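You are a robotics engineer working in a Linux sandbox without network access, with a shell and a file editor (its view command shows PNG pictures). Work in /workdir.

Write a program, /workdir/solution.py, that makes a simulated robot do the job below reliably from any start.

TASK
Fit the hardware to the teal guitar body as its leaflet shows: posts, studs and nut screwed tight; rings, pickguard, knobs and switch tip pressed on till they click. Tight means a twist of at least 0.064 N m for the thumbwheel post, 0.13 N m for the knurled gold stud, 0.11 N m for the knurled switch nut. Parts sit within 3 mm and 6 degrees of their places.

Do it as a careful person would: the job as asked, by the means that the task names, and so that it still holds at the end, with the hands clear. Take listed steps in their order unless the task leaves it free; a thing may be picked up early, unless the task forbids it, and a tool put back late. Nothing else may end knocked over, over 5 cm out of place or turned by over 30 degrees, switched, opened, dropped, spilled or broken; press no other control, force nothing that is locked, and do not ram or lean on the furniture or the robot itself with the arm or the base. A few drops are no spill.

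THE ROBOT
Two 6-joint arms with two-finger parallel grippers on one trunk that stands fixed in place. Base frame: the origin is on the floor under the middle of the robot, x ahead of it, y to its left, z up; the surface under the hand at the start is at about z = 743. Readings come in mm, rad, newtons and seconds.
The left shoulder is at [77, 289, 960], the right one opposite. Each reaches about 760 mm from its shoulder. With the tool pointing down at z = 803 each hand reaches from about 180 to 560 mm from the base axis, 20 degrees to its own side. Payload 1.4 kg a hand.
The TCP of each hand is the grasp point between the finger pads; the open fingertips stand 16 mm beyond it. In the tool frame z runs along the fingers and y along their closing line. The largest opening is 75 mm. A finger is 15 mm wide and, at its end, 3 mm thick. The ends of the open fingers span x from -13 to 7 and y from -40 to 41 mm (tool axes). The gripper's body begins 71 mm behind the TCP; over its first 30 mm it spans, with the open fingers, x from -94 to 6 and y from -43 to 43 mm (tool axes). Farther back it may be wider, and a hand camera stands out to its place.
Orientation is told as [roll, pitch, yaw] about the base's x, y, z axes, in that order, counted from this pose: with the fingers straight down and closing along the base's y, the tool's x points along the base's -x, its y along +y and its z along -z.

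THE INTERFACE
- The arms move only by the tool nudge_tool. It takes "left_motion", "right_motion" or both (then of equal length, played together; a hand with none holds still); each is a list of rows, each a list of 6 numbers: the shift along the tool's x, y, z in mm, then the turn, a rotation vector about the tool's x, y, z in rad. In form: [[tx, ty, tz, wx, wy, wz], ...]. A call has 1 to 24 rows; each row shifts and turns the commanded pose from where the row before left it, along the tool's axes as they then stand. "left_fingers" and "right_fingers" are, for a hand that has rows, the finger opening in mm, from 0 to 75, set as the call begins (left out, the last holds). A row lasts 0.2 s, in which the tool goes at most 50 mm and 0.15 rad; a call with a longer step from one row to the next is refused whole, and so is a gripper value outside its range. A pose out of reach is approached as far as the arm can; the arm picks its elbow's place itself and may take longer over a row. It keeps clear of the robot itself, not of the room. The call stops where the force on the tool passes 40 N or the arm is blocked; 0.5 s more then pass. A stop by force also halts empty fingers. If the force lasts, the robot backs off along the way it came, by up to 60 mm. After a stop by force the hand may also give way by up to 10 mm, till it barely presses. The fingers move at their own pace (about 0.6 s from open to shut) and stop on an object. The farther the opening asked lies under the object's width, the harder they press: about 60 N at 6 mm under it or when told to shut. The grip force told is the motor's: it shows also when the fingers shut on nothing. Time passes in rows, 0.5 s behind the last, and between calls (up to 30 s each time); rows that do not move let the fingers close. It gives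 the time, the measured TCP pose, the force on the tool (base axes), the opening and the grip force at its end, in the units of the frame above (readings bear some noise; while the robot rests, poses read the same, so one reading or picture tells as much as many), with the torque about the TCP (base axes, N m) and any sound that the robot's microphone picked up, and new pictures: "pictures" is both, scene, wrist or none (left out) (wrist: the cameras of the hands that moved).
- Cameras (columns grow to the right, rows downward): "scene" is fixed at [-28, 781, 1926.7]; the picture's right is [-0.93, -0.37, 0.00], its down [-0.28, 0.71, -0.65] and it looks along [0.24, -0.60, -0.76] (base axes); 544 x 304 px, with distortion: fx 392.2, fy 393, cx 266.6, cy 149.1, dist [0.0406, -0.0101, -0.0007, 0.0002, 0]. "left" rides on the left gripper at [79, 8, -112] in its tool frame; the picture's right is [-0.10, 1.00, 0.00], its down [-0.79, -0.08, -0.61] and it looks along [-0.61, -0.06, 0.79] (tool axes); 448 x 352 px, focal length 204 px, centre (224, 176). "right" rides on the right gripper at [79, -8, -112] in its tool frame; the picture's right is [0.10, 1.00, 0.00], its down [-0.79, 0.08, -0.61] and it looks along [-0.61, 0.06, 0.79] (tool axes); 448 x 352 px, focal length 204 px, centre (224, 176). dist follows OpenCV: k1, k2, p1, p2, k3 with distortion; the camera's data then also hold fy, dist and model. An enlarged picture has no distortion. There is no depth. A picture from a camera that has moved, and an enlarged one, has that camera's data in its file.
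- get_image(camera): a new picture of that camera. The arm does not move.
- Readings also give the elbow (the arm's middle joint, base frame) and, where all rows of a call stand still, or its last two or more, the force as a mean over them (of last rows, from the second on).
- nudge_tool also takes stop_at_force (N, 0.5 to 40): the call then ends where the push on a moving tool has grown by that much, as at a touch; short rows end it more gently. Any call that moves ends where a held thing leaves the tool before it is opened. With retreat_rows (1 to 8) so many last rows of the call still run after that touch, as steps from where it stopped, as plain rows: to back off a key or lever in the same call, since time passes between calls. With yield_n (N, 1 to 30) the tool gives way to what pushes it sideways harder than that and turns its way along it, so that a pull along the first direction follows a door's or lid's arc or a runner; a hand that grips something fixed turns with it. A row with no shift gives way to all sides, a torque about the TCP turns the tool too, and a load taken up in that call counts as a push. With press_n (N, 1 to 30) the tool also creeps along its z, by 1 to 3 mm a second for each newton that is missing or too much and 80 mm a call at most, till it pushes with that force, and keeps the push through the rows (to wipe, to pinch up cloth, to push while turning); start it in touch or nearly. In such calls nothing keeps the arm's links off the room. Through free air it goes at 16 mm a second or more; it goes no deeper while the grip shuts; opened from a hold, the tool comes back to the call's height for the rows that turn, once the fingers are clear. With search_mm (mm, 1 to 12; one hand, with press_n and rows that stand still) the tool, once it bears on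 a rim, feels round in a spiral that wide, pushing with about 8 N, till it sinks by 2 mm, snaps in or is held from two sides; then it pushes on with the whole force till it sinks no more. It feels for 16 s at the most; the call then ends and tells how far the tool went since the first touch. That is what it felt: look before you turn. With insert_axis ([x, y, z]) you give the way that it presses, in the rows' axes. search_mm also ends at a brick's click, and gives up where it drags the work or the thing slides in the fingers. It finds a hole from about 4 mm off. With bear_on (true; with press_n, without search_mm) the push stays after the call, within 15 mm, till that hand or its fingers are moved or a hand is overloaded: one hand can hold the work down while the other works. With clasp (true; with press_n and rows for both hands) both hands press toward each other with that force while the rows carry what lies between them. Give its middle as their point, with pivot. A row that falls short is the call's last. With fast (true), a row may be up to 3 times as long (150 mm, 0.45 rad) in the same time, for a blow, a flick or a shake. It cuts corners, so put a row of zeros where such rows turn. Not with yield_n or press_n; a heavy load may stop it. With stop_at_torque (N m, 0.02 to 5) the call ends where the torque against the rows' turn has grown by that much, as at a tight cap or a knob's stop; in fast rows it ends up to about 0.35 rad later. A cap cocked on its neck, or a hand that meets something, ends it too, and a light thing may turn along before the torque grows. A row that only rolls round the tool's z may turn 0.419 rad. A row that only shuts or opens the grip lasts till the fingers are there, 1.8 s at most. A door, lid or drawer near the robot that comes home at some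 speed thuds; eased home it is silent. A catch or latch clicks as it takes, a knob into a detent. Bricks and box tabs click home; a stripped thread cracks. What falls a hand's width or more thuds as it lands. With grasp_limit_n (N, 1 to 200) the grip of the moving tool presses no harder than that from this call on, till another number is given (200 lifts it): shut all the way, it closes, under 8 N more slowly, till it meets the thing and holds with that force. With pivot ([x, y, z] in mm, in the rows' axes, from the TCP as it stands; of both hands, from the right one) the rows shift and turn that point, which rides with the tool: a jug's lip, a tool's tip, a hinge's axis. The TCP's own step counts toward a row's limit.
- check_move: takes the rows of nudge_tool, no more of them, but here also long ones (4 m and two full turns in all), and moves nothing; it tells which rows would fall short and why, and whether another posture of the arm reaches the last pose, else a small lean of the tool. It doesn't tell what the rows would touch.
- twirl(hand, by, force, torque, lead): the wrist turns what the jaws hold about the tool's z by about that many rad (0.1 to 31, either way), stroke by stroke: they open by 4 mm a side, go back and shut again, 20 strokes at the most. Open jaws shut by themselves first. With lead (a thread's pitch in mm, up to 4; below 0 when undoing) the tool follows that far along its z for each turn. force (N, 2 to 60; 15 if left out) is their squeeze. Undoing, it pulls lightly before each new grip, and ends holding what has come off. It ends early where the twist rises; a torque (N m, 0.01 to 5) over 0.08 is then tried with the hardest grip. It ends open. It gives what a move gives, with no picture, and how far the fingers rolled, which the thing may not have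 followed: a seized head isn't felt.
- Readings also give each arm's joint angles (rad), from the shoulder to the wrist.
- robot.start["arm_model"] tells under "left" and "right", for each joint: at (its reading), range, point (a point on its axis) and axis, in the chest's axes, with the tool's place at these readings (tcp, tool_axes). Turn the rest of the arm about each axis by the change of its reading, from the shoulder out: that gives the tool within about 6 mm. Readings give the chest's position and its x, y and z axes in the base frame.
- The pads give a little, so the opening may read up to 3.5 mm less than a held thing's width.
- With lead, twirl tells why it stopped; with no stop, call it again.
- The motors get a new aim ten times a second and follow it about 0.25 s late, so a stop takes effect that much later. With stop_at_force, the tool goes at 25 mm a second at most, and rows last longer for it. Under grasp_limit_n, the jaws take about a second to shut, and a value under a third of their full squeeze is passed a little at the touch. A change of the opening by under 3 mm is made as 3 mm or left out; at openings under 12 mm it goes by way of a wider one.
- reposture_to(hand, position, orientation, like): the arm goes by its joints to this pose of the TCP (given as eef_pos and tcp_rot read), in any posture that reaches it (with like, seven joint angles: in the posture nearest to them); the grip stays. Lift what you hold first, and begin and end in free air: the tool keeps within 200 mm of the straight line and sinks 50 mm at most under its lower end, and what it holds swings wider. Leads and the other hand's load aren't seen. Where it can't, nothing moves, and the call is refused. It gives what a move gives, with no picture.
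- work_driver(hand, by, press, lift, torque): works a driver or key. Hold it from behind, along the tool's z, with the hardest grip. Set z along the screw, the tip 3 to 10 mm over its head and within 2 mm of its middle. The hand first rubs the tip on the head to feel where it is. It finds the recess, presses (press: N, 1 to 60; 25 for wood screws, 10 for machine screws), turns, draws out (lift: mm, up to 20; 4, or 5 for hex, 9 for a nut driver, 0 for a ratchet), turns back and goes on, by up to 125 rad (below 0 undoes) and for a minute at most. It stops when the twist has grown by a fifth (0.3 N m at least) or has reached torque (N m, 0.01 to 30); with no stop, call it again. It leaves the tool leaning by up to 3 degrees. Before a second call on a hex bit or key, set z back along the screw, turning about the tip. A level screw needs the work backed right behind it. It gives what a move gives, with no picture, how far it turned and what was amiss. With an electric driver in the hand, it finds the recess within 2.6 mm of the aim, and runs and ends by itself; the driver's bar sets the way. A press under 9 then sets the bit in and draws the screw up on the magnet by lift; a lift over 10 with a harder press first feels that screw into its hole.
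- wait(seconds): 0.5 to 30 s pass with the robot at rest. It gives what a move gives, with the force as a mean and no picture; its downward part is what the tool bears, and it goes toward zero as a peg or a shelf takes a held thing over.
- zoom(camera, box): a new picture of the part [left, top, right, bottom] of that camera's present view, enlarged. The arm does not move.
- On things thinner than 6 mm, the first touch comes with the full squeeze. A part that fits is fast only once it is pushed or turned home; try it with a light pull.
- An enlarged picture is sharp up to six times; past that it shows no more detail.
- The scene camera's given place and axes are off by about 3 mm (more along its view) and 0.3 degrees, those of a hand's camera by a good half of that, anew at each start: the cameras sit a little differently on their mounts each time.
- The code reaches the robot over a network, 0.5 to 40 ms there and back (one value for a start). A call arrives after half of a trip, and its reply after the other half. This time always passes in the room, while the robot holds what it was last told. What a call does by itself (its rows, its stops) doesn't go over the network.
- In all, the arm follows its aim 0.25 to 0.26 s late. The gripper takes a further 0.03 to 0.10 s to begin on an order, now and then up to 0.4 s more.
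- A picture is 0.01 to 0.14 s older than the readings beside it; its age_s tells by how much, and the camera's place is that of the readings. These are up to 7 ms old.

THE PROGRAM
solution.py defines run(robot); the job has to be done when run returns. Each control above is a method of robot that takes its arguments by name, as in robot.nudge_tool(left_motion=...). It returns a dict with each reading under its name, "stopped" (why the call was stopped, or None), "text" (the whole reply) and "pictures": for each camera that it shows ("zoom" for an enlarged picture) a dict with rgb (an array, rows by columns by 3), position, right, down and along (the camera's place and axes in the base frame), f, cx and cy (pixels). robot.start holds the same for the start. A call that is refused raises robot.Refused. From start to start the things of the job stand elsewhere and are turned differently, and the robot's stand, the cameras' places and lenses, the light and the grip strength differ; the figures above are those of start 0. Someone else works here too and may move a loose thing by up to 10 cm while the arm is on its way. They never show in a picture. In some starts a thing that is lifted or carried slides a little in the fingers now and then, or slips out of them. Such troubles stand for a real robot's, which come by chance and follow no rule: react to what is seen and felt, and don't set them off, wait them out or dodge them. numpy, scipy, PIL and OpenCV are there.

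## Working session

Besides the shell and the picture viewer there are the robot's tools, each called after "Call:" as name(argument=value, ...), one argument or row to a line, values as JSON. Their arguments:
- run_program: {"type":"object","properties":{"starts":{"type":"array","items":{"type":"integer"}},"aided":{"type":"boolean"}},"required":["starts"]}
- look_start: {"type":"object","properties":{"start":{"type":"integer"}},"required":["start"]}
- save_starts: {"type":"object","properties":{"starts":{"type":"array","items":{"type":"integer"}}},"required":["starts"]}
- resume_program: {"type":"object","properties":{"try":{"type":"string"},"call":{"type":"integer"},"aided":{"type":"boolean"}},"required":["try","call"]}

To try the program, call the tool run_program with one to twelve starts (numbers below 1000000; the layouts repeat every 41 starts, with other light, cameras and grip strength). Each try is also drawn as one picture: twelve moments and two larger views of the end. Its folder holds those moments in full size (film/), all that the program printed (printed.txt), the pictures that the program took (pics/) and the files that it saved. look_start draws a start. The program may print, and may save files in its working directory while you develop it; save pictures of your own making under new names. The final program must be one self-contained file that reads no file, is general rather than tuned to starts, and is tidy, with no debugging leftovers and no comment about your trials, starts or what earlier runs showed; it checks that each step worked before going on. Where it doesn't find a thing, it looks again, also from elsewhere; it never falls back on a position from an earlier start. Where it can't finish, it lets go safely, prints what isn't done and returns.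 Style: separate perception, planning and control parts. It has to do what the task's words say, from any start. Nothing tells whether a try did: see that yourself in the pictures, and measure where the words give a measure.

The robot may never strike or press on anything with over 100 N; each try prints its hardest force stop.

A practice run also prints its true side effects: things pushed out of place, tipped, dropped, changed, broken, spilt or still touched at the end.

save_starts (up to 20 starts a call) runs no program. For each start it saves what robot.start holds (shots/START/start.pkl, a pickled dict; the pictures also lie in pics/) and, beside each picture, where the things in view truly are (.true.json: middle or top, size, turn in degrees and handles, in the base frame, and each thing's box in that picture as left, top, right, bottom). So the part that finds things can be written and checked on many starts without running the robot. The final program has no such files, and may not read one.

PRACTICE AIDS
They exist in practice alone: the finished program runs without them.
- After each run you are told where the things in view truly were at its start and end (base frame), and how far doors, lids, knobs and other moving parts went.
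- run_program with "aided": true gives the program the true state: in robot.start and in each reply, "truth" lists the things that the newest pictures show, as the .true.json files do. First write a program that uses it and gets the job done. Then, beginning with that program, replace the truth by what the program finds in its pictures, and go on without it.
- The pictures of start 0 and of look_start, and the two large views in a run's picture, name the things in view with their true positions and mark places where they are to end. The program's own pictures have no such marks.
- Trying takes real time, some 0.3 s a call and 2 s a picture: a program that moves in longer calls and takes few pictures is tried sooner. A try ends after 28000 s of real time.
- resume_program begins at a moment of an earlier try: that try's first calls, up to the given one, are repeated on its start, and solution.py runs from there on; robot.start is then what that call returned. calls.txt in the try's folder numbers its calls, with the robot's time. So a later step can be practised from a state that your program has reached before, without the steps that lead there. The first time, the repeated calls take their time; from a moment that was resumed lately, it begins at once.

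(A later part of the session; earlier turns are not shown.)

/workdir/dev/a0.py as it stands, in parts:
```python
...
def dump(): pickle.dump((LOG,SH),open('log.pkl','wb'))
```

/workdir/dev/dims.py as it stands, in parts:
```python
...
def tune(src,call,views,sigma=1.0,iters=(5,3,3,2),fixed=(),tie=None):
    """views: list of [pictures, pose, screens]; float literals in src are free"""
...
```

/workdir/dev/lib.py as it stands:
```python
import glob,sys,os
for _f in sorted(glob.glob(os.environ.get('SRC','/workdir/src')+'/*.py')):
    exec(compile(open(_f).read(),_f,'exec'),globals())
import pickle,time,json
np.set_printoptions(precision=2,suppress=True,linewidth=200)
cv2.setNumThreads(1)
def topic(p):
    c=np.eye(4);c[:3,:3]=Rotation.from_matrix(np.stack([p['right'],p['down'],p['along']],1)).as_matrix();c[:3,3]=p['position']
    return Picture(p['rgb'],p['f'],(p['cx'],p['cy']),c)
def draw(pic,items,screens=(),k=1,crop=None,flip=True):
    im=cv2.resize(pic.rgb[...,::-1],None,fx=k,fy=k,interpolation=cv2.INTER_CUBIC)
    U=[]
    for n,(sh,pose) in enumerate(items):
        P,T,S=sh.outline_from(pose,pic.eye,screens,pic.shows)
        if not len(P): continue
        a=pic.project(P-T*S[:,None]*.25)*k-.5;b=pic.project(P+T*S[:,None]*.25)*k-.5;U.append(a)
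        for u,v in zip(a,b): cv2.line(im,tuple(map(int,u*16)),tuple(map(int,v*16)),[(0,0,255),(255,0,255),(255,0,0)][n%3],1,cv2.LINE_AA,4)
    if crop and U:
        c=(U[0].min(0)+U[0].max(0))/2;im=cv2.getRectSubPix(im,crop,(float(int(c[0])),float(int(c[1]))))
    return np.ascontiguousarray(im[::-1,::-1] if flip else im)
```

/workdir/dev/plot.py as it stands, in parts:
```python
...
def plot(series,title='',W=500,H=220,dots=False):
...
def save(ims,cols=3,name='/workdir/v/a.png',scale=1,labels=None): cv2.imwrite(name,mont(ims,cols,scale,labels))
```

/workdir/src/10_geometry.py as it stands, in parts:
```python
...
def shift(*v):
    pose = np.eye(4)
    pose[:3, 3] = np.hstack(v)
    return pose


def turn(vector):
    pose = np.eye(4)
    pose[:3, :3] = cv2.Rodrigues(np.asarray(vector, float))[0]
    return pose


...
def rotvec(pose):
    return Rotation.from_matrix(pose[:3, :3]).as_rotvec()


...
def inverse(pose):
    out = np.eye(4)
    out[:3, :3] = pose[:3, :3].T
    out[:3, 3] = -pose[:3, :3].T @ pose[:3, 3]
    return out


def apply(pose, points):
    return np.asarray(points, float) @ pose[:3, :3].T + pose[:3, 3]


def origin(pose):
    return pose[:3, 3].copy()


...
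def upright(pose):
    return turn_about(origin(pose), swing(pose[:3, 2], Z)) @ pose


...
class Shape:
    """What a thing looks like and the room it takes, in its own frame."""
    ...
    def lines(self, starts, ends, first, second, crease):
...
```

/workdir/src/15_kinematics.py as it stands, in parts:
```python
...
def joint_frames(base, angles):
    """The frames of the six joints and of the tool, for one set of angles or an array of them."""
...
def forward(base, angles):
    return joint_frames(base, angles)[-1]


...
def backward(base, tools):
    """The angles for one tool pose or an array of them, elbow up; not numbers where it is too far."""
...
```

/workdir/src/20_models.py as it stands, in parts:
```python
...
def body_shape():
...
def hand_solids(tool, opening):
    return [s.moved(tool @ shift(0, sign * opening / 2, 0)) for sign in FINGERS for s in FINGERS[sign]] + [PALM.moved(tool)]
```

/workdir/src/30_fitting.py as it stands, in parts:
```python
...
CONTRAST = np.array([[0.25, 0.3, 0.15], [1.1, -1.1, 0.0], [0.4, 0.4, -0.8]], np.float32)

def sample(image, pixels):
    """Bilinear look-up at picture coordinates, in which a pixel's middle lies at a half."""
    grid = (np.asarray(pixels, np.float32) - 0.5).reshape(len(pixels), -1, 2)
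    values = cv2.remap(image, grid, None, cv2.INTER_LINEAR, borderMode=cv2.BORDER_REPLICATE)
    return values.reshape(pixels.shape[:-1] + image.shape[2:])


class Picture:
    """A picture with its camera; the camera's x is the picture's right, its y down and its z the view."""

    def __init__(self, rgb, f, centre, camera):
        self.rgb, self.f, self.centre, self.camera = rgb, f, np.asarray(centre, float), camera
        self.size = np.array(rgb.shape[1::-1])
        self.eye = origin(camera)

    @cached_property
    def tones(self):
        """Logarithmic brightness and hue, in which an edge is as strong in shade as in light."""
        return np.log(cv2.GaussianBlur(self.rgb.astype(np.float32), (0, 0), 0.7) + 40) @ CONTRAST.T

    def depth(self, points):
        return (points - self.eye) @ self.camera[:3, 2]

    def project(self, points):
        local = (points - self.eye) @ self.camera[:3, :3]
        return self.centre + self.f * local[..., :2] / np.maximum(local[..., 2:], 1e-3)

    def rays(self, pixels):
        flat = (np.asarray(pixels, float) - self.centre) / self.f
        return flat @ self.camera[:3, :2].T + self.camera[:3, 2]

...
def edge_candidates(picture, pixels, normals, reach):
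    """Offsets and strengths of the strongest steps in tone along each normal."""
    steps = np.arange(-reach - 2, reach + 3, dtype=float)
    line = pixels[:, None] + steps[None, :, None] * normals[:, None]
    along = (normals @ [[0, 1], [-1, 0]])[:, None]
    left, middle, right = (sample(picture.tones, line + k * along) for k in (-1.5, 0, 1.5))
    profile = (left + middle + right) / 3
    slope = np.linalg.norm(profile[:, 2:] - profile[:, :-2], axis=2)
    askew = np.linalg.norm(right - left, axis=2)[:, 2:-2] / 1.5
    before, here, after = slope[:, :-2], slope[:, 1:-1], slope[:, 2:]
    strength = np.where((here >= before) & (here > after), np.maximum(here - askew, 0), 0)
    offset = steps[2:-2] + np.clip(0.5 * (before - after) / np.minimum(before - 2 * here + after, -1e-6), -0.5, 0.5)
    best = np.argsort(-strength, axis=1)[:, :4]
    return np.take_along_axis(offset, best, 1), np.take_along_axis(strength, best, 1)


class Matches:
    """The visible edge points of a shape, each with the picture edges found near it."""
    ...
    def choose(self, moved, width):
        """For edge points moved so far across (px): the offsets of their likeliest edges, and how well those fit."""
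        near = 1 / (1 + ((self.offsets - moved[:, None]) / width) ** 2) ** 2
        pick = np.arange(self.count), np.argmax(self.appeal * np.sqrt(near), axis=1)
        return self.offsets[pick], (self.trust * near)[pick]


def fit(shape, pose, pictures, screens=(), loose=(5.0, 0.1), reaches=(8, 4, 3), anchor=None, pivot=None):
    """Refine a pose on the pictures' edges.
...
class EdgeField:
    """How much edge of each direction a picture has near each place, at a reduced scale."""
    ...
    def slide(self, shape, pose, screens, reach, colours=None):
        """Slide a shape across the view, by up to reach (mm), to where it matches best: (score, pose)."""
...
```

View /workdir/v/a.png

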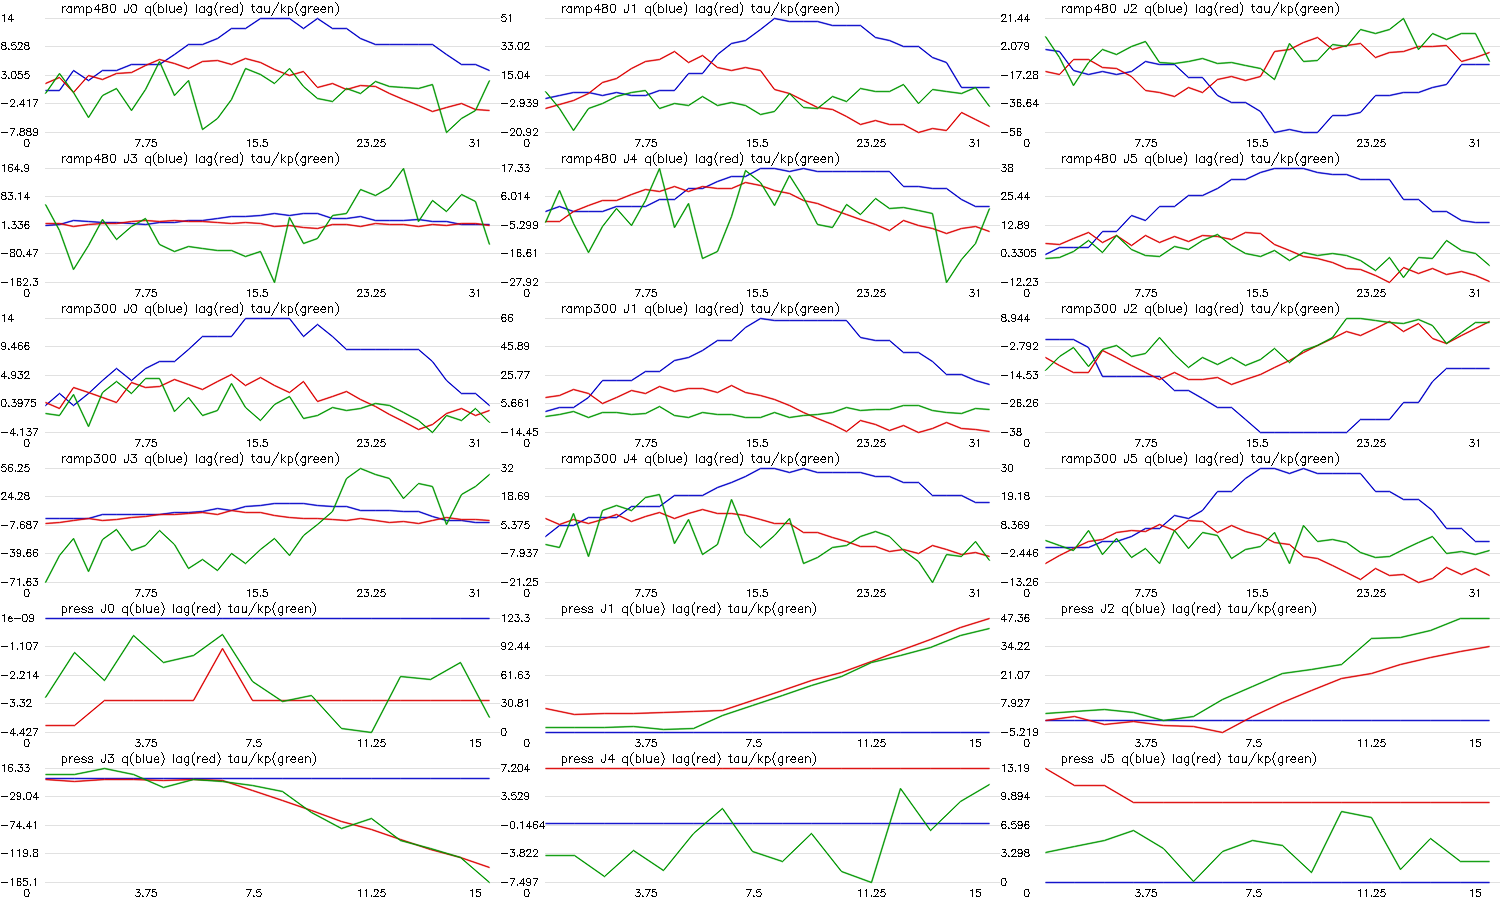

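```bash
cd /workdir/dev && cat > d11.py <<'E'
from lib import *; from plot import *
ims=[];body=body_shape();D={}
for st in (1,2,4):
  L,S=pickle.load(open(f'../runs/010_start{st}/log.pkl','rb'));start,g=pickle.load(open(f'../runs/010_start{st}/start.pkl','rb'))
  for l in L:
    s=l['side'];l['b']=np.array([60,300 if s=='left' else -300,960.]);T=np.eye(4);T[:3,:3]=Rotation.from_euler('xyz',l['r'][s+'_tcp_rot']).as_matrix();l['T']=shift(l['r'][s+'_eef_pos'])@T@DOWN;l['qe']=backward(l['b'],l['T'])
  if st==1:
    R=[l for l in L if l['side']=='right' and l['tag']=='ramp480'];q=np.array([l['q'] for l in R]);qe=np.array([l['qe'] for l in R]);a=np.array([l['aim'] for l in R])
    ims+=[plot([(x[:,j]-q[0,j])*1e3 for x in (q,a,qe)],'J%d joint reading, aim, from eef'%j,H=150) for j in range(6)]
    ims+=[plot([np.array([origin(forward(R[0]['b'],y)) for y in x])[:,j] for x in (q,a,qe)],'xyz'[j],H=150) for j in range(3)]
  for side in ('right','left'):
    P=[p for p in S if p['side']==side];f=lambda M:np.r_[origin(M),rotvec(M)*1e3]
    print(st,side,'cam-joints',np.std([f(inverse(forward(L[p['i']]['b'],L[p['i']]['q']))@topic(p).camera) for p in P],0),'cam-eef',np.std([f(inverse(L[p['i']]['T'])@topic(p).camera) for p in P],0),'eef-j',np.std([f(inverse(L[p['i']]['T'])@forward(L[p['i']]['b'],L[p['i']]['q'])) for p in P],0))
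    P=[p for p in P if p['tag']=='pose'];R=[]
    print('   pair',np.std([f(inverse(topic(a).camera)@topic(b).camera) for a,b in zip(P[::2],P[1::2])],0))
    for a,b in zip(P[::2],P[1::2]):
        l=L[a['i']];pics=[topic(a),topic(b)];scr=hand_solids(l['T'],75)
        wide=Picture(np.hstack([a['rgb'],b['rgb']]),a['f'],(a['cx'],a['cy']),pics[0].camera);F=EdgeField(wide,.12)
        C=sorted((F.slide(body,shift(g)@shift(0,0,dz)@turn(Z*(y-np.pi/2)),scr,45) for y in (-.12,-.06,0,.06,.12) for dz in (-12,0,12)),key=lambda r:-r[0])
        s=max((fit(body,c[1],pics,scr,(30,.1),(30,16,8,4,3)) for c in C[:2]),key=lambda s:s.support)
        if s.support>.6: R.append(dict(q=l['q'],qe=l['qe'],aim=l['aim'],prev=L[a['i']-1]['q'],cam=pics[0].camera,cg=inverse(pics[0].camera)@s.pose,sup=s.support,sp=s.spread,b=l['b']))
    D[st,side]=R;print('   ',len(R),np.array([r['sup'] for r in R]))
pickle.dump(D,open('D10.pkl','wb'));save(ims)
E
python d11.py
```

```text
1 right cam-joints [0.7  0.39 0.28 0.94 0.86 0.95] cam-eef [0.63 0.4  0.21 0.66 0.71 0.57] eef-j [0.25 0.27 0.27 0.94 1.06 1.08]
   pair [0.02 0.02 0.02 0.01 0.01 0.02]
    24 [0.93 0.91 0.89 0.87 0.86 0.83 0.95 0.9  0.78 0.88 0.92 0.82 0.91 0.79 0.92 0.86 0.88 0.91 0.85 0.87 0.93 0.93 0.9  0.9 ]
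1 left cam-joints [0.32 0.34 0.27 0.9  0.78 0.93] cam-eef [0.25 0.33 0.17 0.68 0.97 0.62] eef-j [0.3  0.26 0.28 1.02 0.92 1.12]
   pair [0.03 0.01 0.03 0.01 0.03 0.03]
    24 [0.85 0.77 0.85 0.79 0.83 0.77 0.79 0.7  0.77 0.79 0.77 0.78 0.79 0.87 0.79 0.8  0.8  0.71 0.81 0.82 0.73 0.86 0.83 0.83]
2 right cam-joints [0.65 0.92 0.32 1.27 1.31 1.11] cam-eef [0.63 0.88 0.3  1.07 1.19 0.78] eef-j [0.27 0.27 0.28 1.09 1.02 1.15]
   pair [0.   0.   0.   0.02 0.02 0.02]
    24 [0.94 0.93 0.91 0.91 0.91 0.93 0.89 0.97 0.96 0.93 0.8  0.95 0.92 0.88 0.95 0.95 0.91 0.94 0.9  0.94 0.96 0.88 0.91 0.95]
2 left cam-joints [0.3  0.42 0.28 1.27 1.21 0.89] cam-eef [0.26 0.36 0.16 1.02 1.12 0.56] eef-j [0.34 0.28 0.31 0.87 1.12 0.96]
   pair [0.02 0.   0.   0.02 0.02 0.03]
    10 [0.83 0.86 0.85 0.9  0.85 0.91 0.91 0.91 0.82 0.87]
4 right cam-joints [0.63 0.46 0.27 0.87 1.   0.56] cam-eef [0.68 0.48 0.27 0.87 0.65 0.66] eef-j [0.25 0.23 0.29 0.72 1.17 0.85]
   pair [0.01 0.01 0.01 0.01 0.01 0.01]
    20 [0.82 0.86 0.85 0.81 0.86 0.75 0.86 0.78 0.79 0.91 0.78 0.86 0.7  0.71 0.88 0.77 0.88 0.89 0.88 0.76]
4 left cam-joints [0.4  0.37 0.29 0.98 1.01 0.96] cam-eef [0.29 0.31 0.22 0.63 0.84 0.45] eef-j [0.38 0.32 0.31 0.81 1.19 1.08]
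   pair [0.   0.02 0.01 0.02 0.01 0.01]
    24 [0.91 0.89 0.9  0.89 0.88 0.87 0.9  0.88 0.88 0.9  0.92 0.93 0.89 0.88 0.92 0.89 0.85 0.89 0.9  0.84 0.88 0.88 0.91 0.83]
```

View /workdir/v/a.png

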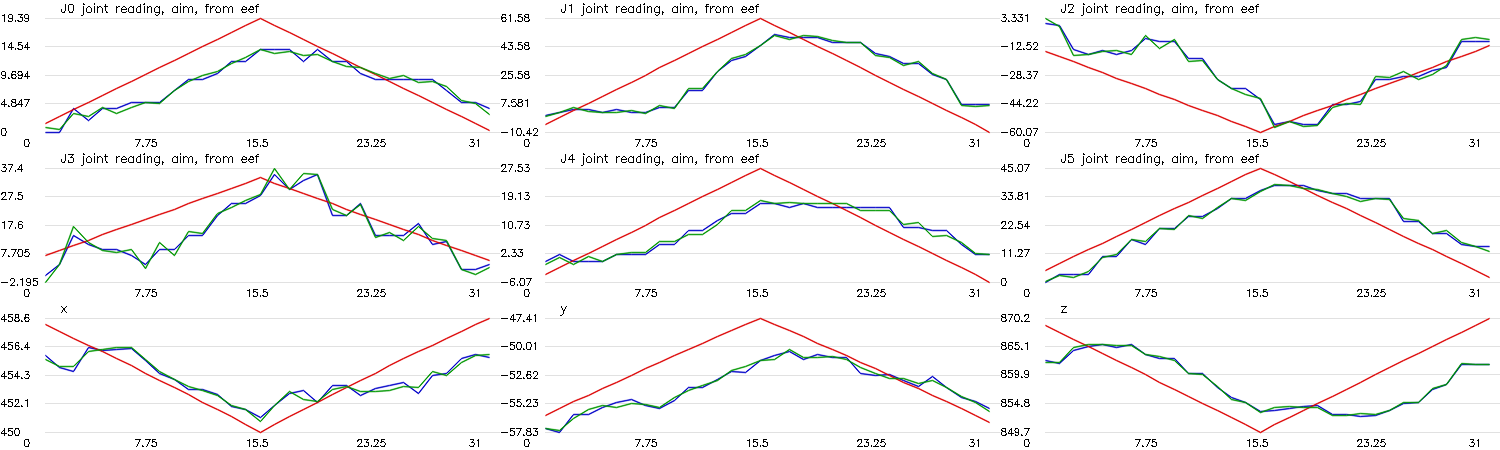

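```bash
cd /workdir/dev && cat > d12.py <<'E'
from lib import *; from plot import *
D=pickle.load(open('D10.pkl','rb'))
def grav(b,q):
    F=joint_frames(b,q);P=[f[:,:3,3] for f in F];A=[f[:,:3,:3]@a for f,a in zip(F,AXES)]
    coms=[(P[1]+P[2])/2,(P[2]+P[3])/2,(P[3]+P[4])/2,P[5],P[5]+F[5][:,:3,2]*80];m=[1.3,.95,.46,.36,.7]
    return np.array([sum((A[j]*np.cross(c-P[j],[0,0,-9.81*mm])).sum(1)/1e3 for i,(c,mm) in enumerate(zip(coms,m)) if i+1>=j) for j in range(6)]).T
def fk(b,q,geo):
    T=shift(b)
    for k in range(6):
        R=np.tile(np.eye(4),(len(q),1,1));R[:,:3,:3]=Rotation.from_rotvec(q[:,k,None]*AXES[k]).as_matrix();T=T@shift(LINKS[k]+geo[k,:3])@turn(geo[k,3:])@R
    return T@shift(LINKS[6])
ims=[]
for key,R in D.items():
    if len(R)<15: continue
    b=R[0]['b'];q=np.array([r['q']/3+r['qe']*2/3 for r in R]);g=grav(b,q);dr=np.tanh((q-[r['prev'] for r in R])/.01);lag=np.array([r['aim'] for r in R])-q
    M=inverse(forward(b,q[0]))@R[0]['cam'];gc=np.array([inverse(r['cg']) for r in R]);G0=upright(R[0]['cam']@R[0]['cg'])
    def res(x):
        G=shift(x[:3])@G0@turn(Z*x[3]);Mm=shift(x[10:13])@M@turn(x[13:16])
        T=fk(b,q+x[4:10]+x[16:22]*g+x[22:28]*dr+x[28:34]*np.tanh(g/.05)+x[34:40]*(q-q.mean(0)),x[40:76].reshape(6,6));c=gc.copy();c[:,:3,3]*=1+x[76];Tt=G@c@inverse(Mm)
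        return np.c_[Tt[:,:3,3]-T[:,:3,3],200*Rotation.from_matrix(Tt[:,:3,:3]@T[:,:3,:3].transpose(0,2,1)).as_rotvec()]
    print(key)
    for name in ('','s','b','g','r','l','a','sbg','sbgrla'):
        o=lambda c:1 if c in name else 0
        sig=np.r_[50,50,50,1,[.05]*6,[1.5]*3,[.004]*3,[.01*o('s')]*6,[.005*o('b')]*6,[.005*o('g')]*6,[.02*o('r')]*6,([2*o('l')]*3+[.02*o('a')]*3)*6,.005];I=sig>0;B=np.diag(sig)[:,I]
        r=least_squares(lambda x:np.r_[res(B@x).ravel(),x*.3],np.zeros(I.sum()),method='lm');x=B@r.x
        print('  ',name,res(x).std(0),end='')
        if name=='sbg': print('\n off',x[4:10]*1e3,'m',x[10:13],'sag',x[16:22]*1e3,'b',x[22:28]*1e3,'g',x[28:34]*1e3,'sc',x[76].round(4),'G',origin(G0)+x[:3])
    print()
E
python d12.py
```

```text
(1, 'right')
    [0.87 0.8  0.91 0.91 0.83 0.79]   s [0.8  0.72 0.78 0.89 0.84 0.79]   b [0.74 0.62 0.8  0.85 0.78 0.36]   g [0.8  0.78 0.9  0.94 0.79 0.79]   r [0.78 0.68 0.75 0.9  0.79 0.7 ]   l [0.81 0.68 0.75 0.91 0.83 0.8 ]   a [0.79 0.77 0.65 0.87 0.81 0.6 ]   sbg [0.58 0.53 0.73 0.82 0.84 0.37]
 off [  2.46 -15.68  15.75 -20.7   -0.66  63.79] m [-2.93 -0.62  0.44] sag [  0.     1.11  -4.39   6.77 -14.78   0.  ] b [-2.59 -0.96 -0.94 -0.94 -1.98 -1.03] g [ 0.   -0.16  0.16  1.36  1.69  0.  ] sc 0.0047 G [ 377.85 -126.96  789.78]
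   sbgrla [0.48 0.45 0.28 0.61 0.72 0.16]
(1, 'left')
    [1.36 1.13 1.25 1.05 1.21 0.91]   s [1.31 1.11 1.23 0.89 1.28 0.88]   b [0.91 1.   1.12 1.01 1.16 0.73]   g [1.3  1.06 1.28 0.94 1.17 0.89]   r [1.31 1.09 1.23 0.86 1.3  0.84]   l [1.29 0.97 1.14 1.   1.21 0.91]   a [1.26 0.95 0.93 0.82 1.2  0.67]   sbg [0.9  0.93 1.03 0.87 1.08 0.72]
 off [  2.32   2.72 -17.91  55.44  12.62 -33.79] m [ 0.66 -1.29 -3.69] sag [  0.     0.61   4.66  -9.27 -17.03   0.  ] b [-3.26 -1.93 -1.74 -2.08 -3.25 -0.01] g [ 0.    0.02 -0.18  4.46 -0.84  0.  ] sc 0.0052 G [ 355.61 -126.3   788.3 ]
   sbgrla [0.63 0.79 0.73 0.69 1.06 0.47]
(2, 'right')
    [0.9  0.85 1.   1.29 0.71 0.82]   s [0.59 0.83 0.76 1.24 0.59 0.82]   b [0.71 0.49 0.83 1.25 0.69 0.6 ]   g [0.76 0.84 0.95 1.25 0.62 0.82]   r [0.59 0.78 0.74 1.28 0.59 0.73]   l [0.49 0.82 0.67 1.28 0.73 0.83]   a [0.6  0.71 0.54 0.6  0.72 0.6 ]   sbg [0.51 0.49 0.74 1.12 0.54 0.55]
 off [ -0.2  -16.73  12.1  -12.43   4.72  28.61] m [ 2.63 -1.87 -3.03] sag [  0.     1.22  -0.01  10.36 -38.56   0.  ] b [-3.37 -0.99 -1.09  0.06  0.04 -0.33] g [ 0.   -0.17  0.12  1.85  4.31  0.  ] sc -0.0003 G [ 369.91 -225.64  785.04]
   sbgrla [0.37 0.29 0.27 0.35 0.43 0.17]
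(4, 'right')
    [1.03 1.15 1.48 1.14 1.16 0.66]   s [0.82 1.04 1.25 1.08 0.99 0.69]   b [0.91 0.68 1.16 1.14 1.05 0.57]   g [0.91 1.16 1.43 1.16 1.14 0.67]   r [0.74 1.01 1.26 1.1  1.01 0.59]   l [0.76 1.01 1.19 1.14 1.16 0.67]   a [0.84 0.98 1.16 0.93 1.12 0.56]   sbg [0.72 0.56 1.08 1.02 0.86 0.59]
 off [  1.95 -47.15  40.37  54.36  -9.76  14.66] m [-2.84 -1.33 -1.75] sag [  0.     2.7   -9.55   3.53 -13.33   0.  ] b [-3.01 -2.07 -0.43 -1.88 -1.57 -0.7 ] g [ 0.   -0.47  0.4   1.95 -1.28  0.  ] sc 0.0042 G [ 411.81 -177.38  801.43]
   sbgrla [0.59 0.45 0.84 0.77 0.81 0.23]
(4, 'left')
    [0.59 0.57 0.79 0.66 0.47 0.53]   s [0.56 0.52 0.75 0.63 0.5  0.53]   b [0.48 0.39 0.71 0.63 0.39 0.35]   g [0.56 0.55 0.79 0.66 0.52 0.5 ]   r [0.54 0.51 0.76 0.65 0.47 0.31]   l [0.55 0.5  0.71 0.65 0.46 0.53]   a [0.55 0.51 0.58 0.63 0.44 0.35]   sbg [0.44 0.41 0.62 0.61 0.39 0.35]
 off [ -2.01 -16.19  41.47 -23.93  18.04 -34.03] m [ 0.2  -2.78 -1.32] sag [ 0.    1.23 -6.72  9.68 -0.55  0.  ] b [-1.98 -1.37  0.17 -0.33 -1.03 -0.06] g [ 0.   -0.16  0.41 -0.29  0.12  0.  ] sc 0.0018 G [ 424.33 -173.81  787.04]
   sbgrla [0.35 0.31 0.44 0.5  0.37 0.24]
```

```bash
cd /workdir/dev && cat > d13.py <<'E'
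from lib import *; from plot import *
body=body_shape();D=pickle.load(open('D10.pkl','rb'))
for st in (1,2,4):
  L,S=pickle.load(open(f'../runs/010_start{st}/log.pkl','rb'))
  for side in ('right','left'):
    H=np.zeros((5,5));bb=np.zeros(5);E=[]
    for r in D[st,side]:
        P=[p for p in S if p['side']==side and p['tag']=='pose' and np.allclose(L[p['i']]['q'],r['q'])];pics=[topic(p) for p in P]
        m=Matches(body,r['cam']@r['cg'],pics,hand_solids(forward(r['b'],r['q']),75),3)
        c=apply(inverse(r['cam']),m.points);n=(m.slopes@r['cam'][:3,:2])*c[:,2:];u=c[:,:2]/c[:,2:];rad=(n*u).sum(1)
        J=np.c_[m.slopes,np.cross(m.points-m.points.mean(0),m.slopes),rad,n,rad*(u*u).sum(1),n[:,1]*u[:,1]];x=np.zeros(11)
        for w in (3,2,1.2,1.0):
            o,wt=m.choose(J@x,w);W=J.T*wt*m.span/3;A=W@J;b=W@o;x=np.linalg.solve(A+np.diag([0]*6+[1e4]*5),b)
        K=A[6:,:6]@np.linalg.inv(A[:6,:6]);H+=A[6:,6:]-K@A[:6,6:];bb+=b[6:]-K@b[:6];E.append(np.median(abs(o)))
    print(st,side,'f cx cy k1 aspect (1e-3)',np.linalg.solve(H,bb)*1e3,np.sqrt(np.diag(np.linalg.inv(H)))*1e3,np.mean(E))
E
python d13.py
```

```text
1 right f cx cy k1 aspect (1e-3) [-1.17  0.51 -4.47  0.59  1.27] [0.71 0.22 1.54 0.2  0.91] 0.3172188960015774
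1 left f cx cy k1 aspect (1e-3) [ -6.59   0.81 -11.08   0.42   3.58] [0.86 0.24 1.82 0.22 1.05] 0.5573870657632748
2 right f cx cy k1 aspect (1e-3) [ 0.22 -0.13 -3.1   0.37  1.53] [0.81 0.23 1.64 0.2  0.83] 0.18851602030918002
2 left f cx cy k1 aspect (1e-3) [-3.51  0.95 -6.84  0.5   2.52] [1.46 0.39 2.62 0.29 1.29] 0.31858270019292834
4 right f cx cy k1 aspect (1e-3) [-5.35  0.74 -5.59 -0.85  1.99] [1.04 0.29 2.08 0.24 1.12] 0.5136711083352565
4 left f cx cy k1 aspect (1e-3) [-0.54  0.49 -3.26  0.33  1.97] [0.65 0.19 1.45 0.2  0.91] 0.26620455148319405
```

```bash
cd /workdir/dev && python - <<'E'
p='../src/30_fitting.py';s=open(p).read()
s=s.replace('''    @cached_property
    def tones(self):
        """Logarithmic brightness and hue, in which an edge is as strong in shade as in light."""
        return np.log(cv2.GaussianBlur(self.rgb.astype(np.float32), (0, 0), 0.7) + 40) @ CONTRAST.T
''','''    @cached_property
    def smooth(self):
        return cv2.GaussianBlur(self.rgb.astype(np.float32), (0, 0), 0.7)

    @cached_property
    def tones(self):
        return tones_of(self.smooth)
''')
s=s.replace('''def sample(image''','''def tones_of(rgb):
    """Logarithmic brightness and hue, in which an edge is as strong in shade as in light."""
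    return np.log(rgb + 40) @ CONTRAST.T


def sample(image''')
old=s[s.index("    left, middle, right = (sample"):s.index("    offset = steps[2:-2]")]
s=s.replace(old,'''    left, middle, right = (sample(picture.smooth, line + k * along) for k in (-1.5, 0, 1.5))
    profile = (left + middle + right) / 3
    tones = tones_of(profile)
    profile = profile ** GAM
    slope = np.linalg.norm((profile[:, 2:] - profile[:, :-2]) @ SHARP.T, axis=2)
    contrast = np.linalg.norm(tones[:, 3:-1] - tones[:, 1:-3], axis=2)
    askew = np.linalg.norm(tones_of(right) - tones_of(left), axis=2)[:, 2:-2] / 1.5
    before, here, after = slope[:, :-2], slope[:, 1:-1], slope[:, 2:]
    strength = np.where((here >= before) & (here > after), np.maximum(contrast - askew, 0), 0)
''')
s=s.replace("def tones_of","GAM=float(os.environ.get('GAM',1));SHARP=CONTRAST*np.array([[float(os.environ.get('LU',1))],[1],[1]],np.float32)\ndef tones_of")
open(p,'w').write(s)
E
for g in 1 1.6 2.2; do echo $g; GAM=$g python d13.py; done; LU=2.5 python d13.py
cat > d14.py <<'E'
from lib import *; from plot import *
body=body_shape();D=pickle.load(open('D10.pkl','rb'));ims=[]
L,S=pickle.load(open(f'../runs/010_start1/log.pkl','rb'))
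for side,k in (('left',3),('right',1)):
    r=D[1,side][k];pics=[topic(p) for p in S if p['side']==side and p['tag']=='pose' and np.allclose(L[p['i']]['q'],r['q'])]
    s=fit(body,r['cam']@r['cg'],pics,(),(30,.1),(4,3));ims+=[draw(p,[(body,s.pose)],k=1.7) for p in pics[::-1]]
save(ims,2)
E
python d14.py
```

```text
1
1 right f cx cy k1 aspect (1e-3) [-1.04  0.66 -1.31 -0.08  0.03] [0.69 0.21 1.5  0.2  0.88] 0.27286965772509575
1 left f cx cy k1 aspect (1e-3) [-4.54  1.02 -5.83 -0.42  0.68] [0.78 0.21 1.66 0.2  0.96] 0.4167540182049076
2 right f cx cy k1 aspect (1e-3) [-0.54  0.1  -2.3  -0.41  1.57] [0.82 0.23 1.65 0.2  0.83] 0.20373236760497093
2 left f cx cy k1 aspect (1e-3) [-5.05  1.45 -7.44 -0.45  2.43] [1.41 0.37 2.51 0.29 1.24] 0.25640845447778704
4 right f cx cy k1 aspect (1e-3) [-8.86  1.15 -7.32 -2.06  2.71] [0.97 0.27 1.92 0.22 1.04] 0.4440293863415718
4 left f cx cy k1 aspect (1e-3) [-1.39  0.34 -2.76 -0.49  1.72] [0.62 0.19 1.39 0.2  0.88] 0.18990606752534708
1.6
1 right f cx cy k1 aspect (1e-3) [-1.88  0.81 -0.04 -0.7  -0.7 ] [0.72 0.22 1.56 0.2  0.91] 0.36772563805182773
1 left f cx cy k1 aspect (1e-3) [-4.78  0.89 -4.45 -1.38 -0.45] [0.78 0.21 1.65 0.2  0.95] 0.47526036218429607
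2 right f cx cy k1 aspect (1e-3) [-1.74  0.26 -2.76 -1.02  2.12] [0.86 0.25 1.74 0.22 0.88] 0.32626656411836547
2 left f cx cy k1 aspect (1e-3) [-6.28  2.02 -7.72 -1.21  2.21] [1.42 0.39 2.54 0.3  1.26] 0.34065643697977066
4 right f cx cy k1 aspect (1e-3) [-11.45   1.67  -8.2   -3.08   2.5 ] [0.99 0.27 1.95 0.22 1.05] 0.5382327608764171
4 left f cx cy k1 aspect (1e-3) [-1.88  0.4  -2.75 -1.19  1.87] [0.64 0.2  1.43 0.2  0.9 ] 0.2905681331952413
2.2
1 right f cx cy k1 aspect (1e-3) [-3.46  0.96 -0.74 -1.15 -0.48] [0.75 0.24 1.63 0.21 0.95] 0.48623157292604446
1 left f cx cy k1 aspect (1e-3) [-5.85  0.92 -5.2  -2.14 -0.58] [0.8  0.22 1.71 0.21 0.98] 0.6022572694346309
2 right f cx cy k1 aspect (1e-3) [-2.88  0.4  -3.64 -1.37  2.78] [0.92 0.26 1.85 0.23 0.93] 0.4792842622846365
2 left f cx cy k1 aspect (1e-3) [-7.38  2.56 -8.18 -1.73  2.12] [1.46 0.41 2.61 0.31 1.3 ] 0.4577513448894024
4 right f cx cy k1 aspect (1e-3) [-12.83   1.87  -8.75  -3.62   2.29] [1.03 0.28 2.03 0.23 1.1 ] 0.6393875447101891
4 left f cx cy k1 aspect (1e-3) [-2.52  0.6  -3.52 -1.75  2.51] [0.67 0.21 1.5  0.21 0.95] 0.42681856888035935
1 right f cx cy k1 aspect (1e-3) [-1.16  0.73 -1.02 -0.13 -0.25] [0.69 0.21 1.5  0.19 0.88] 0.2623829497024417
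1 left f cx cy k1 aspect (1e-3) [-5.08  1.03 -6.18 -0.38  1.  ] [0.77 0.21 1.64 0.2  0.95] 0.4014718725035588
2 right f cx cy k1 aspect (1e-3) [-0.56  0.1  -1.97 -0.43  1.33] [0.81 0.23 1.64 0.2  0.83] 0.19436019224425158
2 left f cx cy k1 aspect (1e-3) [-5.28  1.4  -7.28 -0.37  2.33] [1.39 0.37 2.48 0.28 1.23] 0.24365296587347984
4 right f cx cy k1 aspect (1e-3) [-9.21  1.24 -7.44 -2.06  2.66] [0.97 0.26 1.92 0.22 1.04] 0.42814461439847945
4 left f cx cy k1 aspect (1e-3) [-1.42  0.27 -2.39 -0.46  1.53] [0.62 0.19 1.38 0.2  0.87] 0.18087701794380942
```

View /workdir/v/a.png

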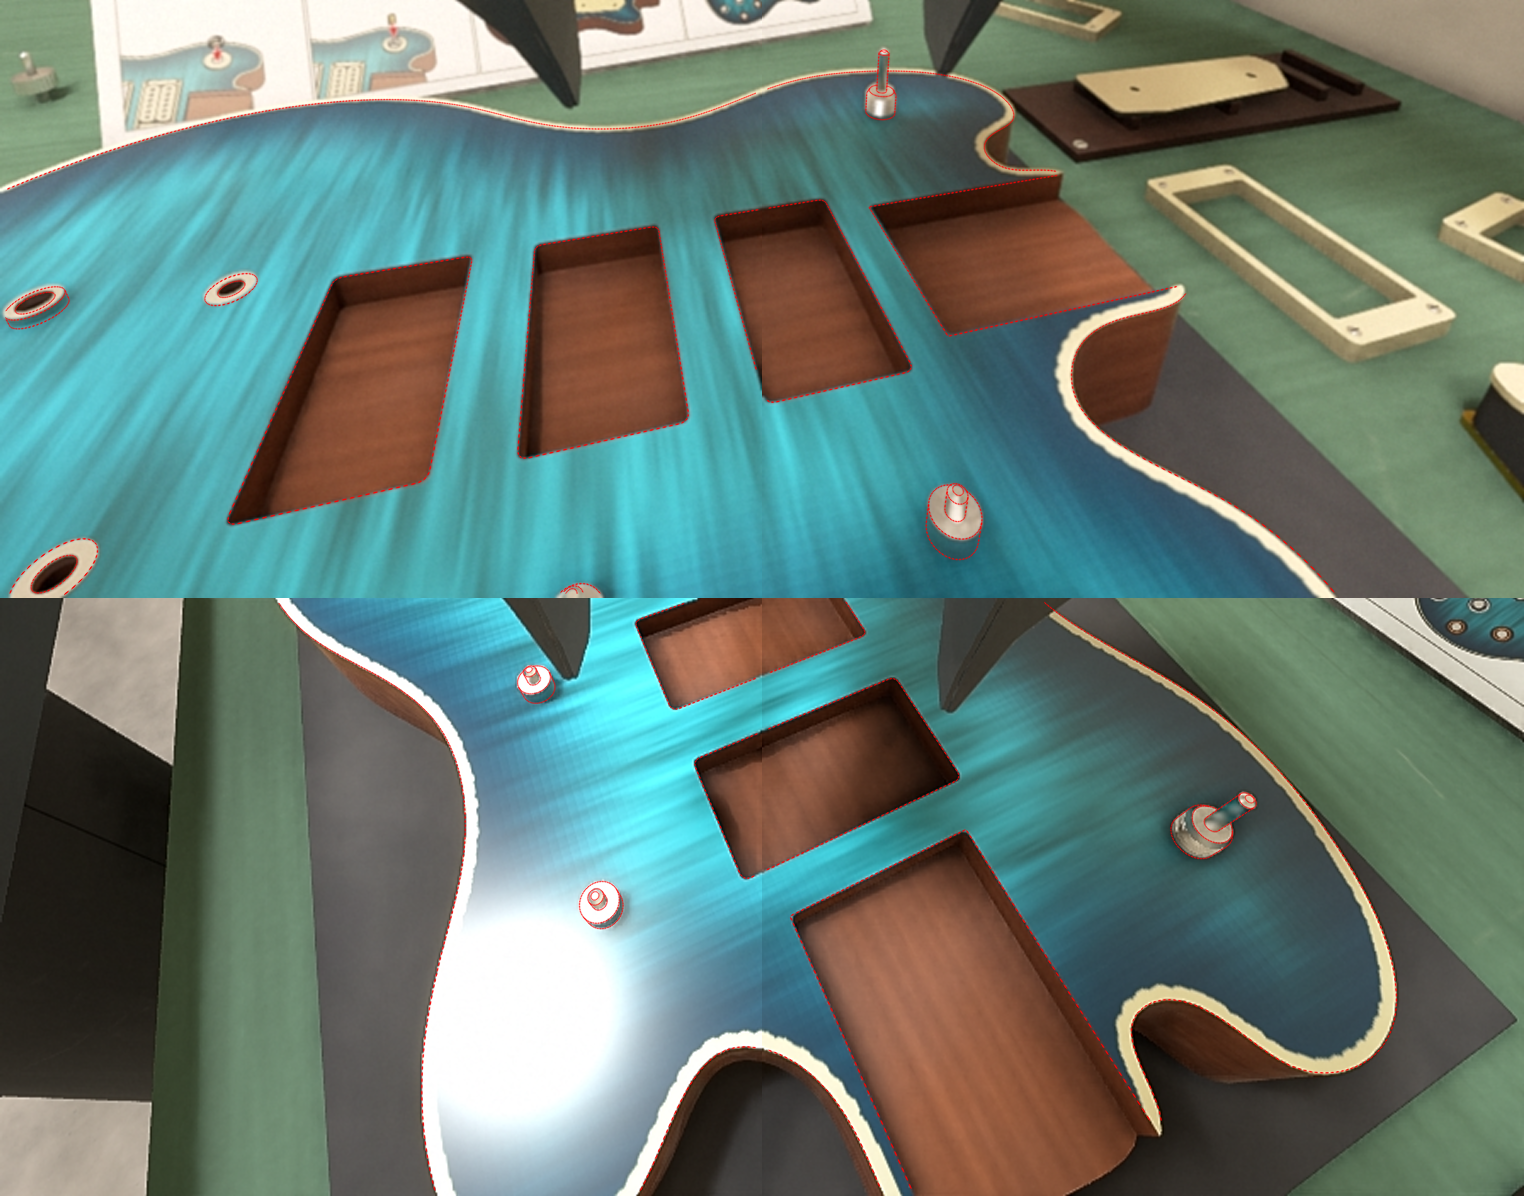

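```bash
cd /workdir/dev && python - <<'E'
p='../src/30_fitting.py';s=open(p).read()
s=s.replace("    profile = profile ** GAM\n","")
i=s.index("GAM=float");j=s.index("def tones_of");s=s[:i]+s[j:]
s=s.replace("@ SHARP.T, axis=2)","@ CONTRAST.T * [2.5, 1, 1], axis=2)")
open(p,'w').write(s)
E
cat > d15.py <<'E'
from dims import *; from plot import *
G=pickle.load(open('G8.pkl','rb'))
def tool(p):
    T=np.eye(4);T[:3,:3]=p['R'];T[:3,3]=p['p'];return T
src='''
def fingers_shape(opening):
    outline = np.array([(6.5, 18.0, -38), (5.8, 6.9, -12), (5, 3.1, 10), (5, 1.8, 16.3), (-4.8, 1.81, 16.3),
                        (-4.8, 0, 16.3), (-11.5, 0, 10), (-23.0, 0, 0), (-37.0, 0, -12)])
    s = Shape(0.7)
    for sign in (-1, 1):
        points = (outline + Y * opening / 2) * [1, sign, 1]
        s.lines(points[:-1], points[1:], -Z, -Z, 1)
    return s
'''
exec(src);V=[]
for n in ('fin75','fin40','fin20'):
    p=G[n];pic=topic(p);sh=fingers_shape(p['open']);s=fit(sh,tool(p),[pic],(),(2,.004),(14,8,4,3),pivot=Z*10);V.append([[pic],s.pose,(),'fingers_shape(%g)'%p['open']]);d=inverse(tool(p))@s.pose;print(n,s.support,origin(d),rotvec(d)*1e3)
x,b,new=tune(src,None,V,fixed=('16.3','0.7','6.5','5.8'),tie=[.1]*3+[1e6]*3);print(new)
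for n,v in zip(('fin75','fin40','fin20'),V):
    p=G[n];s=fit(b(v[3]),tool(p),v[0],(),(2,.004),(14,8,4,3),pivot=Z*10);d=inverse(tool(p))@s.pose;print(n,s.support,origin(d),rotvec(d)*1e3);v[1]=s.pose
save([draw(v[0][0],[(b(v[3]),v[1])])[150:480] for v in V[:2]],2,scale=.85)
for side in ('left','right'):
    E=[];M=[]
    for st in range(20):
        S=pickle.load(open(f'../shots/{st}/start.pkl','rb'));m=S['arm_model'][side];T=shift(np.array(m['tcp'])+[0,0,960]);T[:3,:3]=np.array(m['tool_axes']).T;pic=topic(S['pictures'][side])
        s=fit(b('fingers_shape(75)'),T,[pic],(),(2,.004),(6,4,3),pivot=Z*10);c=inverse(s.pose)@pic.camera;E.append(np.r_[s.support,origin(c),rotvec(c)*1e3])
    print(side,np.mean(E,0),np.std(E,0))
E
python d15.py
```

```text
fin75 0.6086293079911957 [ 1.21  1.47 -1.53] [ 1.13 24.44  1.84]
fin40 0.6101574404410445 [ 1.54  1.52 -1.83] [ 1.42 30.    5.73]
fin20 0.6142808042704899 [ 3.2   1.75 -3.92] [-0.19 29.81  5.89]

def fingers_shape(opening):
    outline = np.array([(6.5, 18.11, -38), (5.8, 7.22, -12), (5, 3.43, 10), (5, 1.95, 16.3), (-5.00, 1.56, 16.3),
                        (-5.00, 0, 16.3), (-11.58, 0, 10), (-22.68, 0, 0), (-37.01, 0, -12)])
    s = Shape(0.7)
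    for sign in (-1, 1):
        points = (outline + Y * opening / 2) * [1, sign, 1]
        s.lines(points[:-1], points[1:], -Z, -Z, 1)
    return s

fin75 0.6240084446779701 [ 0.86  1.44 -1.54] [ 0.93 18.59  1.5 ]
fin40 0.6460724880468607 [ 1.1   1.54 -1.75] [ 2.13 23.84  8.26]
fin20 0.6606603378961574 [ 1.96  1.61 -2.39] [ 1.84 23.52  7.49]
left [   0.77   78.15    7.66 -109.12 -498.22 -548.84 1601.54] [0.02 1.38 1.46 0.89 1.02 1.4  1.06]
right [   0.68   77.95   -7.69 -109.58 -534.18 -485.68 1414.56] [0.06 1.26 1.06 1.7  1.3  1.54 1.05]
```

View /workdir/v/a.png

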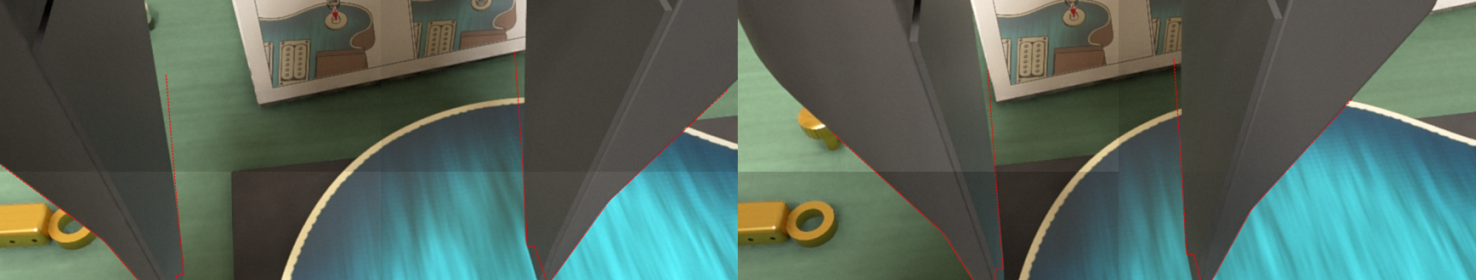

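```bash
cd /workdir/dev && cat > d15.py <<'E'
from dims import *; from plot import *
G=pickle.load(open('G8.pkl','rb'))
def mount(sg): return shift(79.1,7.8*sg,-112.2)@turn(np.array([-496.0,-547.4,1601.4] if sg>0 else [-533.15,-483.7,1415.3])/1e3)
print(mount(1).round(4).tolist(),mount(-1).round(4).tolist())
src='''
def fingers_shape(opening):
    outline = np.array([(6.5, 18.0, -38), (5.8, 7.2, -12.01), (5.2, 3.4, 10), (5.2, 1.9, 16.3), (-4.8, 1.6, 16.3),
                        (-4.8, 0, 16.3), (-11.5, 0.01, 10.01), (-23, 0.6, 0), (-37, 1.5, -12)])
    s = Shape(0.7)
    for sign in (-1, 1):
        points = (outline + Y * opening / 2) * [1, sign, 1]
        s.lines(points[:-1], points[1:], -Z, -Z, 1)
    return s
'''
V=[]
for n in ('fin75','fin40','fin20'):
    p=G[n];V.append([[Picture(p['rgb'],p['f'],(p['cx'],p['cy']),mount(1))],np.eye(4),(),'fingers_shape(%g)'%p['open']])
for st in range(20):
    S=pickle.load(open(f'../shots/{st}/start.pkl','rb'))
    for side,sg in (('left',1),('right',-1)):
        p=S['pictures'][side];V.append([[Picture(p['rgb'],p['f'],(p['cx'],p['cy']),mount(sg))],np.eye(4),(),'fingers_shape(75)'])
for it in range(4):
    exec(src);R=[fit(eval(v[3]),np.eye(4),v[0],(),(2,1e-4),(14,8,4,3) if v[0][0].f>300 else (5,3,2),pivot=Z*10) for v in V];t=np.array([origin(r.pose) for r in R])
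    print(t[:3].tolist() and t[:3].ravel(),t[3:].mean(0),t[3:].std(0),np.mean([r.support for r in R]),R[0].support)
    for k,v in enumerate(V): v[1]=shift((t[k] if k>2 else t[0])-t[3:].mean(0))
    x,b,src=tune(src,None,V,fixed=('16.3','0.7','6.5','5.8','5.2'),tie=[1e6]*3+[1e10]*3,iters=(8,5,3,2),sigma=3)
    src=src.replace('--','')
print(src)
save([draw(v[0][0],[(b(v[3]),v[1])])[170:510] for v in V[:2]],2,scale=.85)
E
python d15.py
```

```text
[[-0.0973, -0.7872, -0.609, 79.1], [0.9953, -0.0768, -0.0598, 7.8], [0.0003, -0.6119, 0.7909, -112.2], [0.0, 0.0, 0.0, 1.0]] [[0.0976, -0.7872, -0.609, 79.1], [0.9952, 0.0773, 0.0596, -7.8], [0.0002, -0.6119, 0.791, -112.2], [0.0, 0.0, 0.0, 1.0]]
[ 0.61  1.01 -1.85  0.41  0.89 -1.08 -0.5   0.81  0.78] [ 1.09 -0.03 -1.97] [1.43 1.34 1.34] 0.7855488998467424 0.5969644821637563
[-0.39  0.92 -0.11 -0.69  0.94  0.52 -0.92  0.95  0.91] [ 0.17 -0.03 -0.15] [1.46 1.35 1.35] 0.8665251755019592 0.8129695258529632
[-0.45  0.9  -0.16 -0.72  0.93  0.37 -0.92  0.95  0.67] [ 0.08 -0.03 -0.11] [1.46 1.35 1.36] 0.8653561216003879 0.8230154635936472
[-0.44  0.9  -0.19 -0.7   0.93  0.31 -0.88  0.95  0.57] [ 0.08 -0.03 -0.13] [1.46 1.35 1.36] 0.8647817000505916 0.8268581072696636

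def fingers_shape(opening):
    outline = np.array([(6.5, 18.07, -38), (5.8, 7.81, -11.82), (5.2, 4.33, 10), (5.2, 0.42, 16.3), (-2.56, 0.29, 16.3),
                        (-2.56, 0, 16.3), (-11.90, -0.13, 6.52), (-23, 0.97, 0), (-37, 2.58, -12)])
    s = Shape(0.7)
    for sign in (-1, 1):
        points = (outline + Y * opening / 2) * [1, sign, 1]
        s.lines(points[:-1], points[1:], -Z, -Z, 1)
    return s
```

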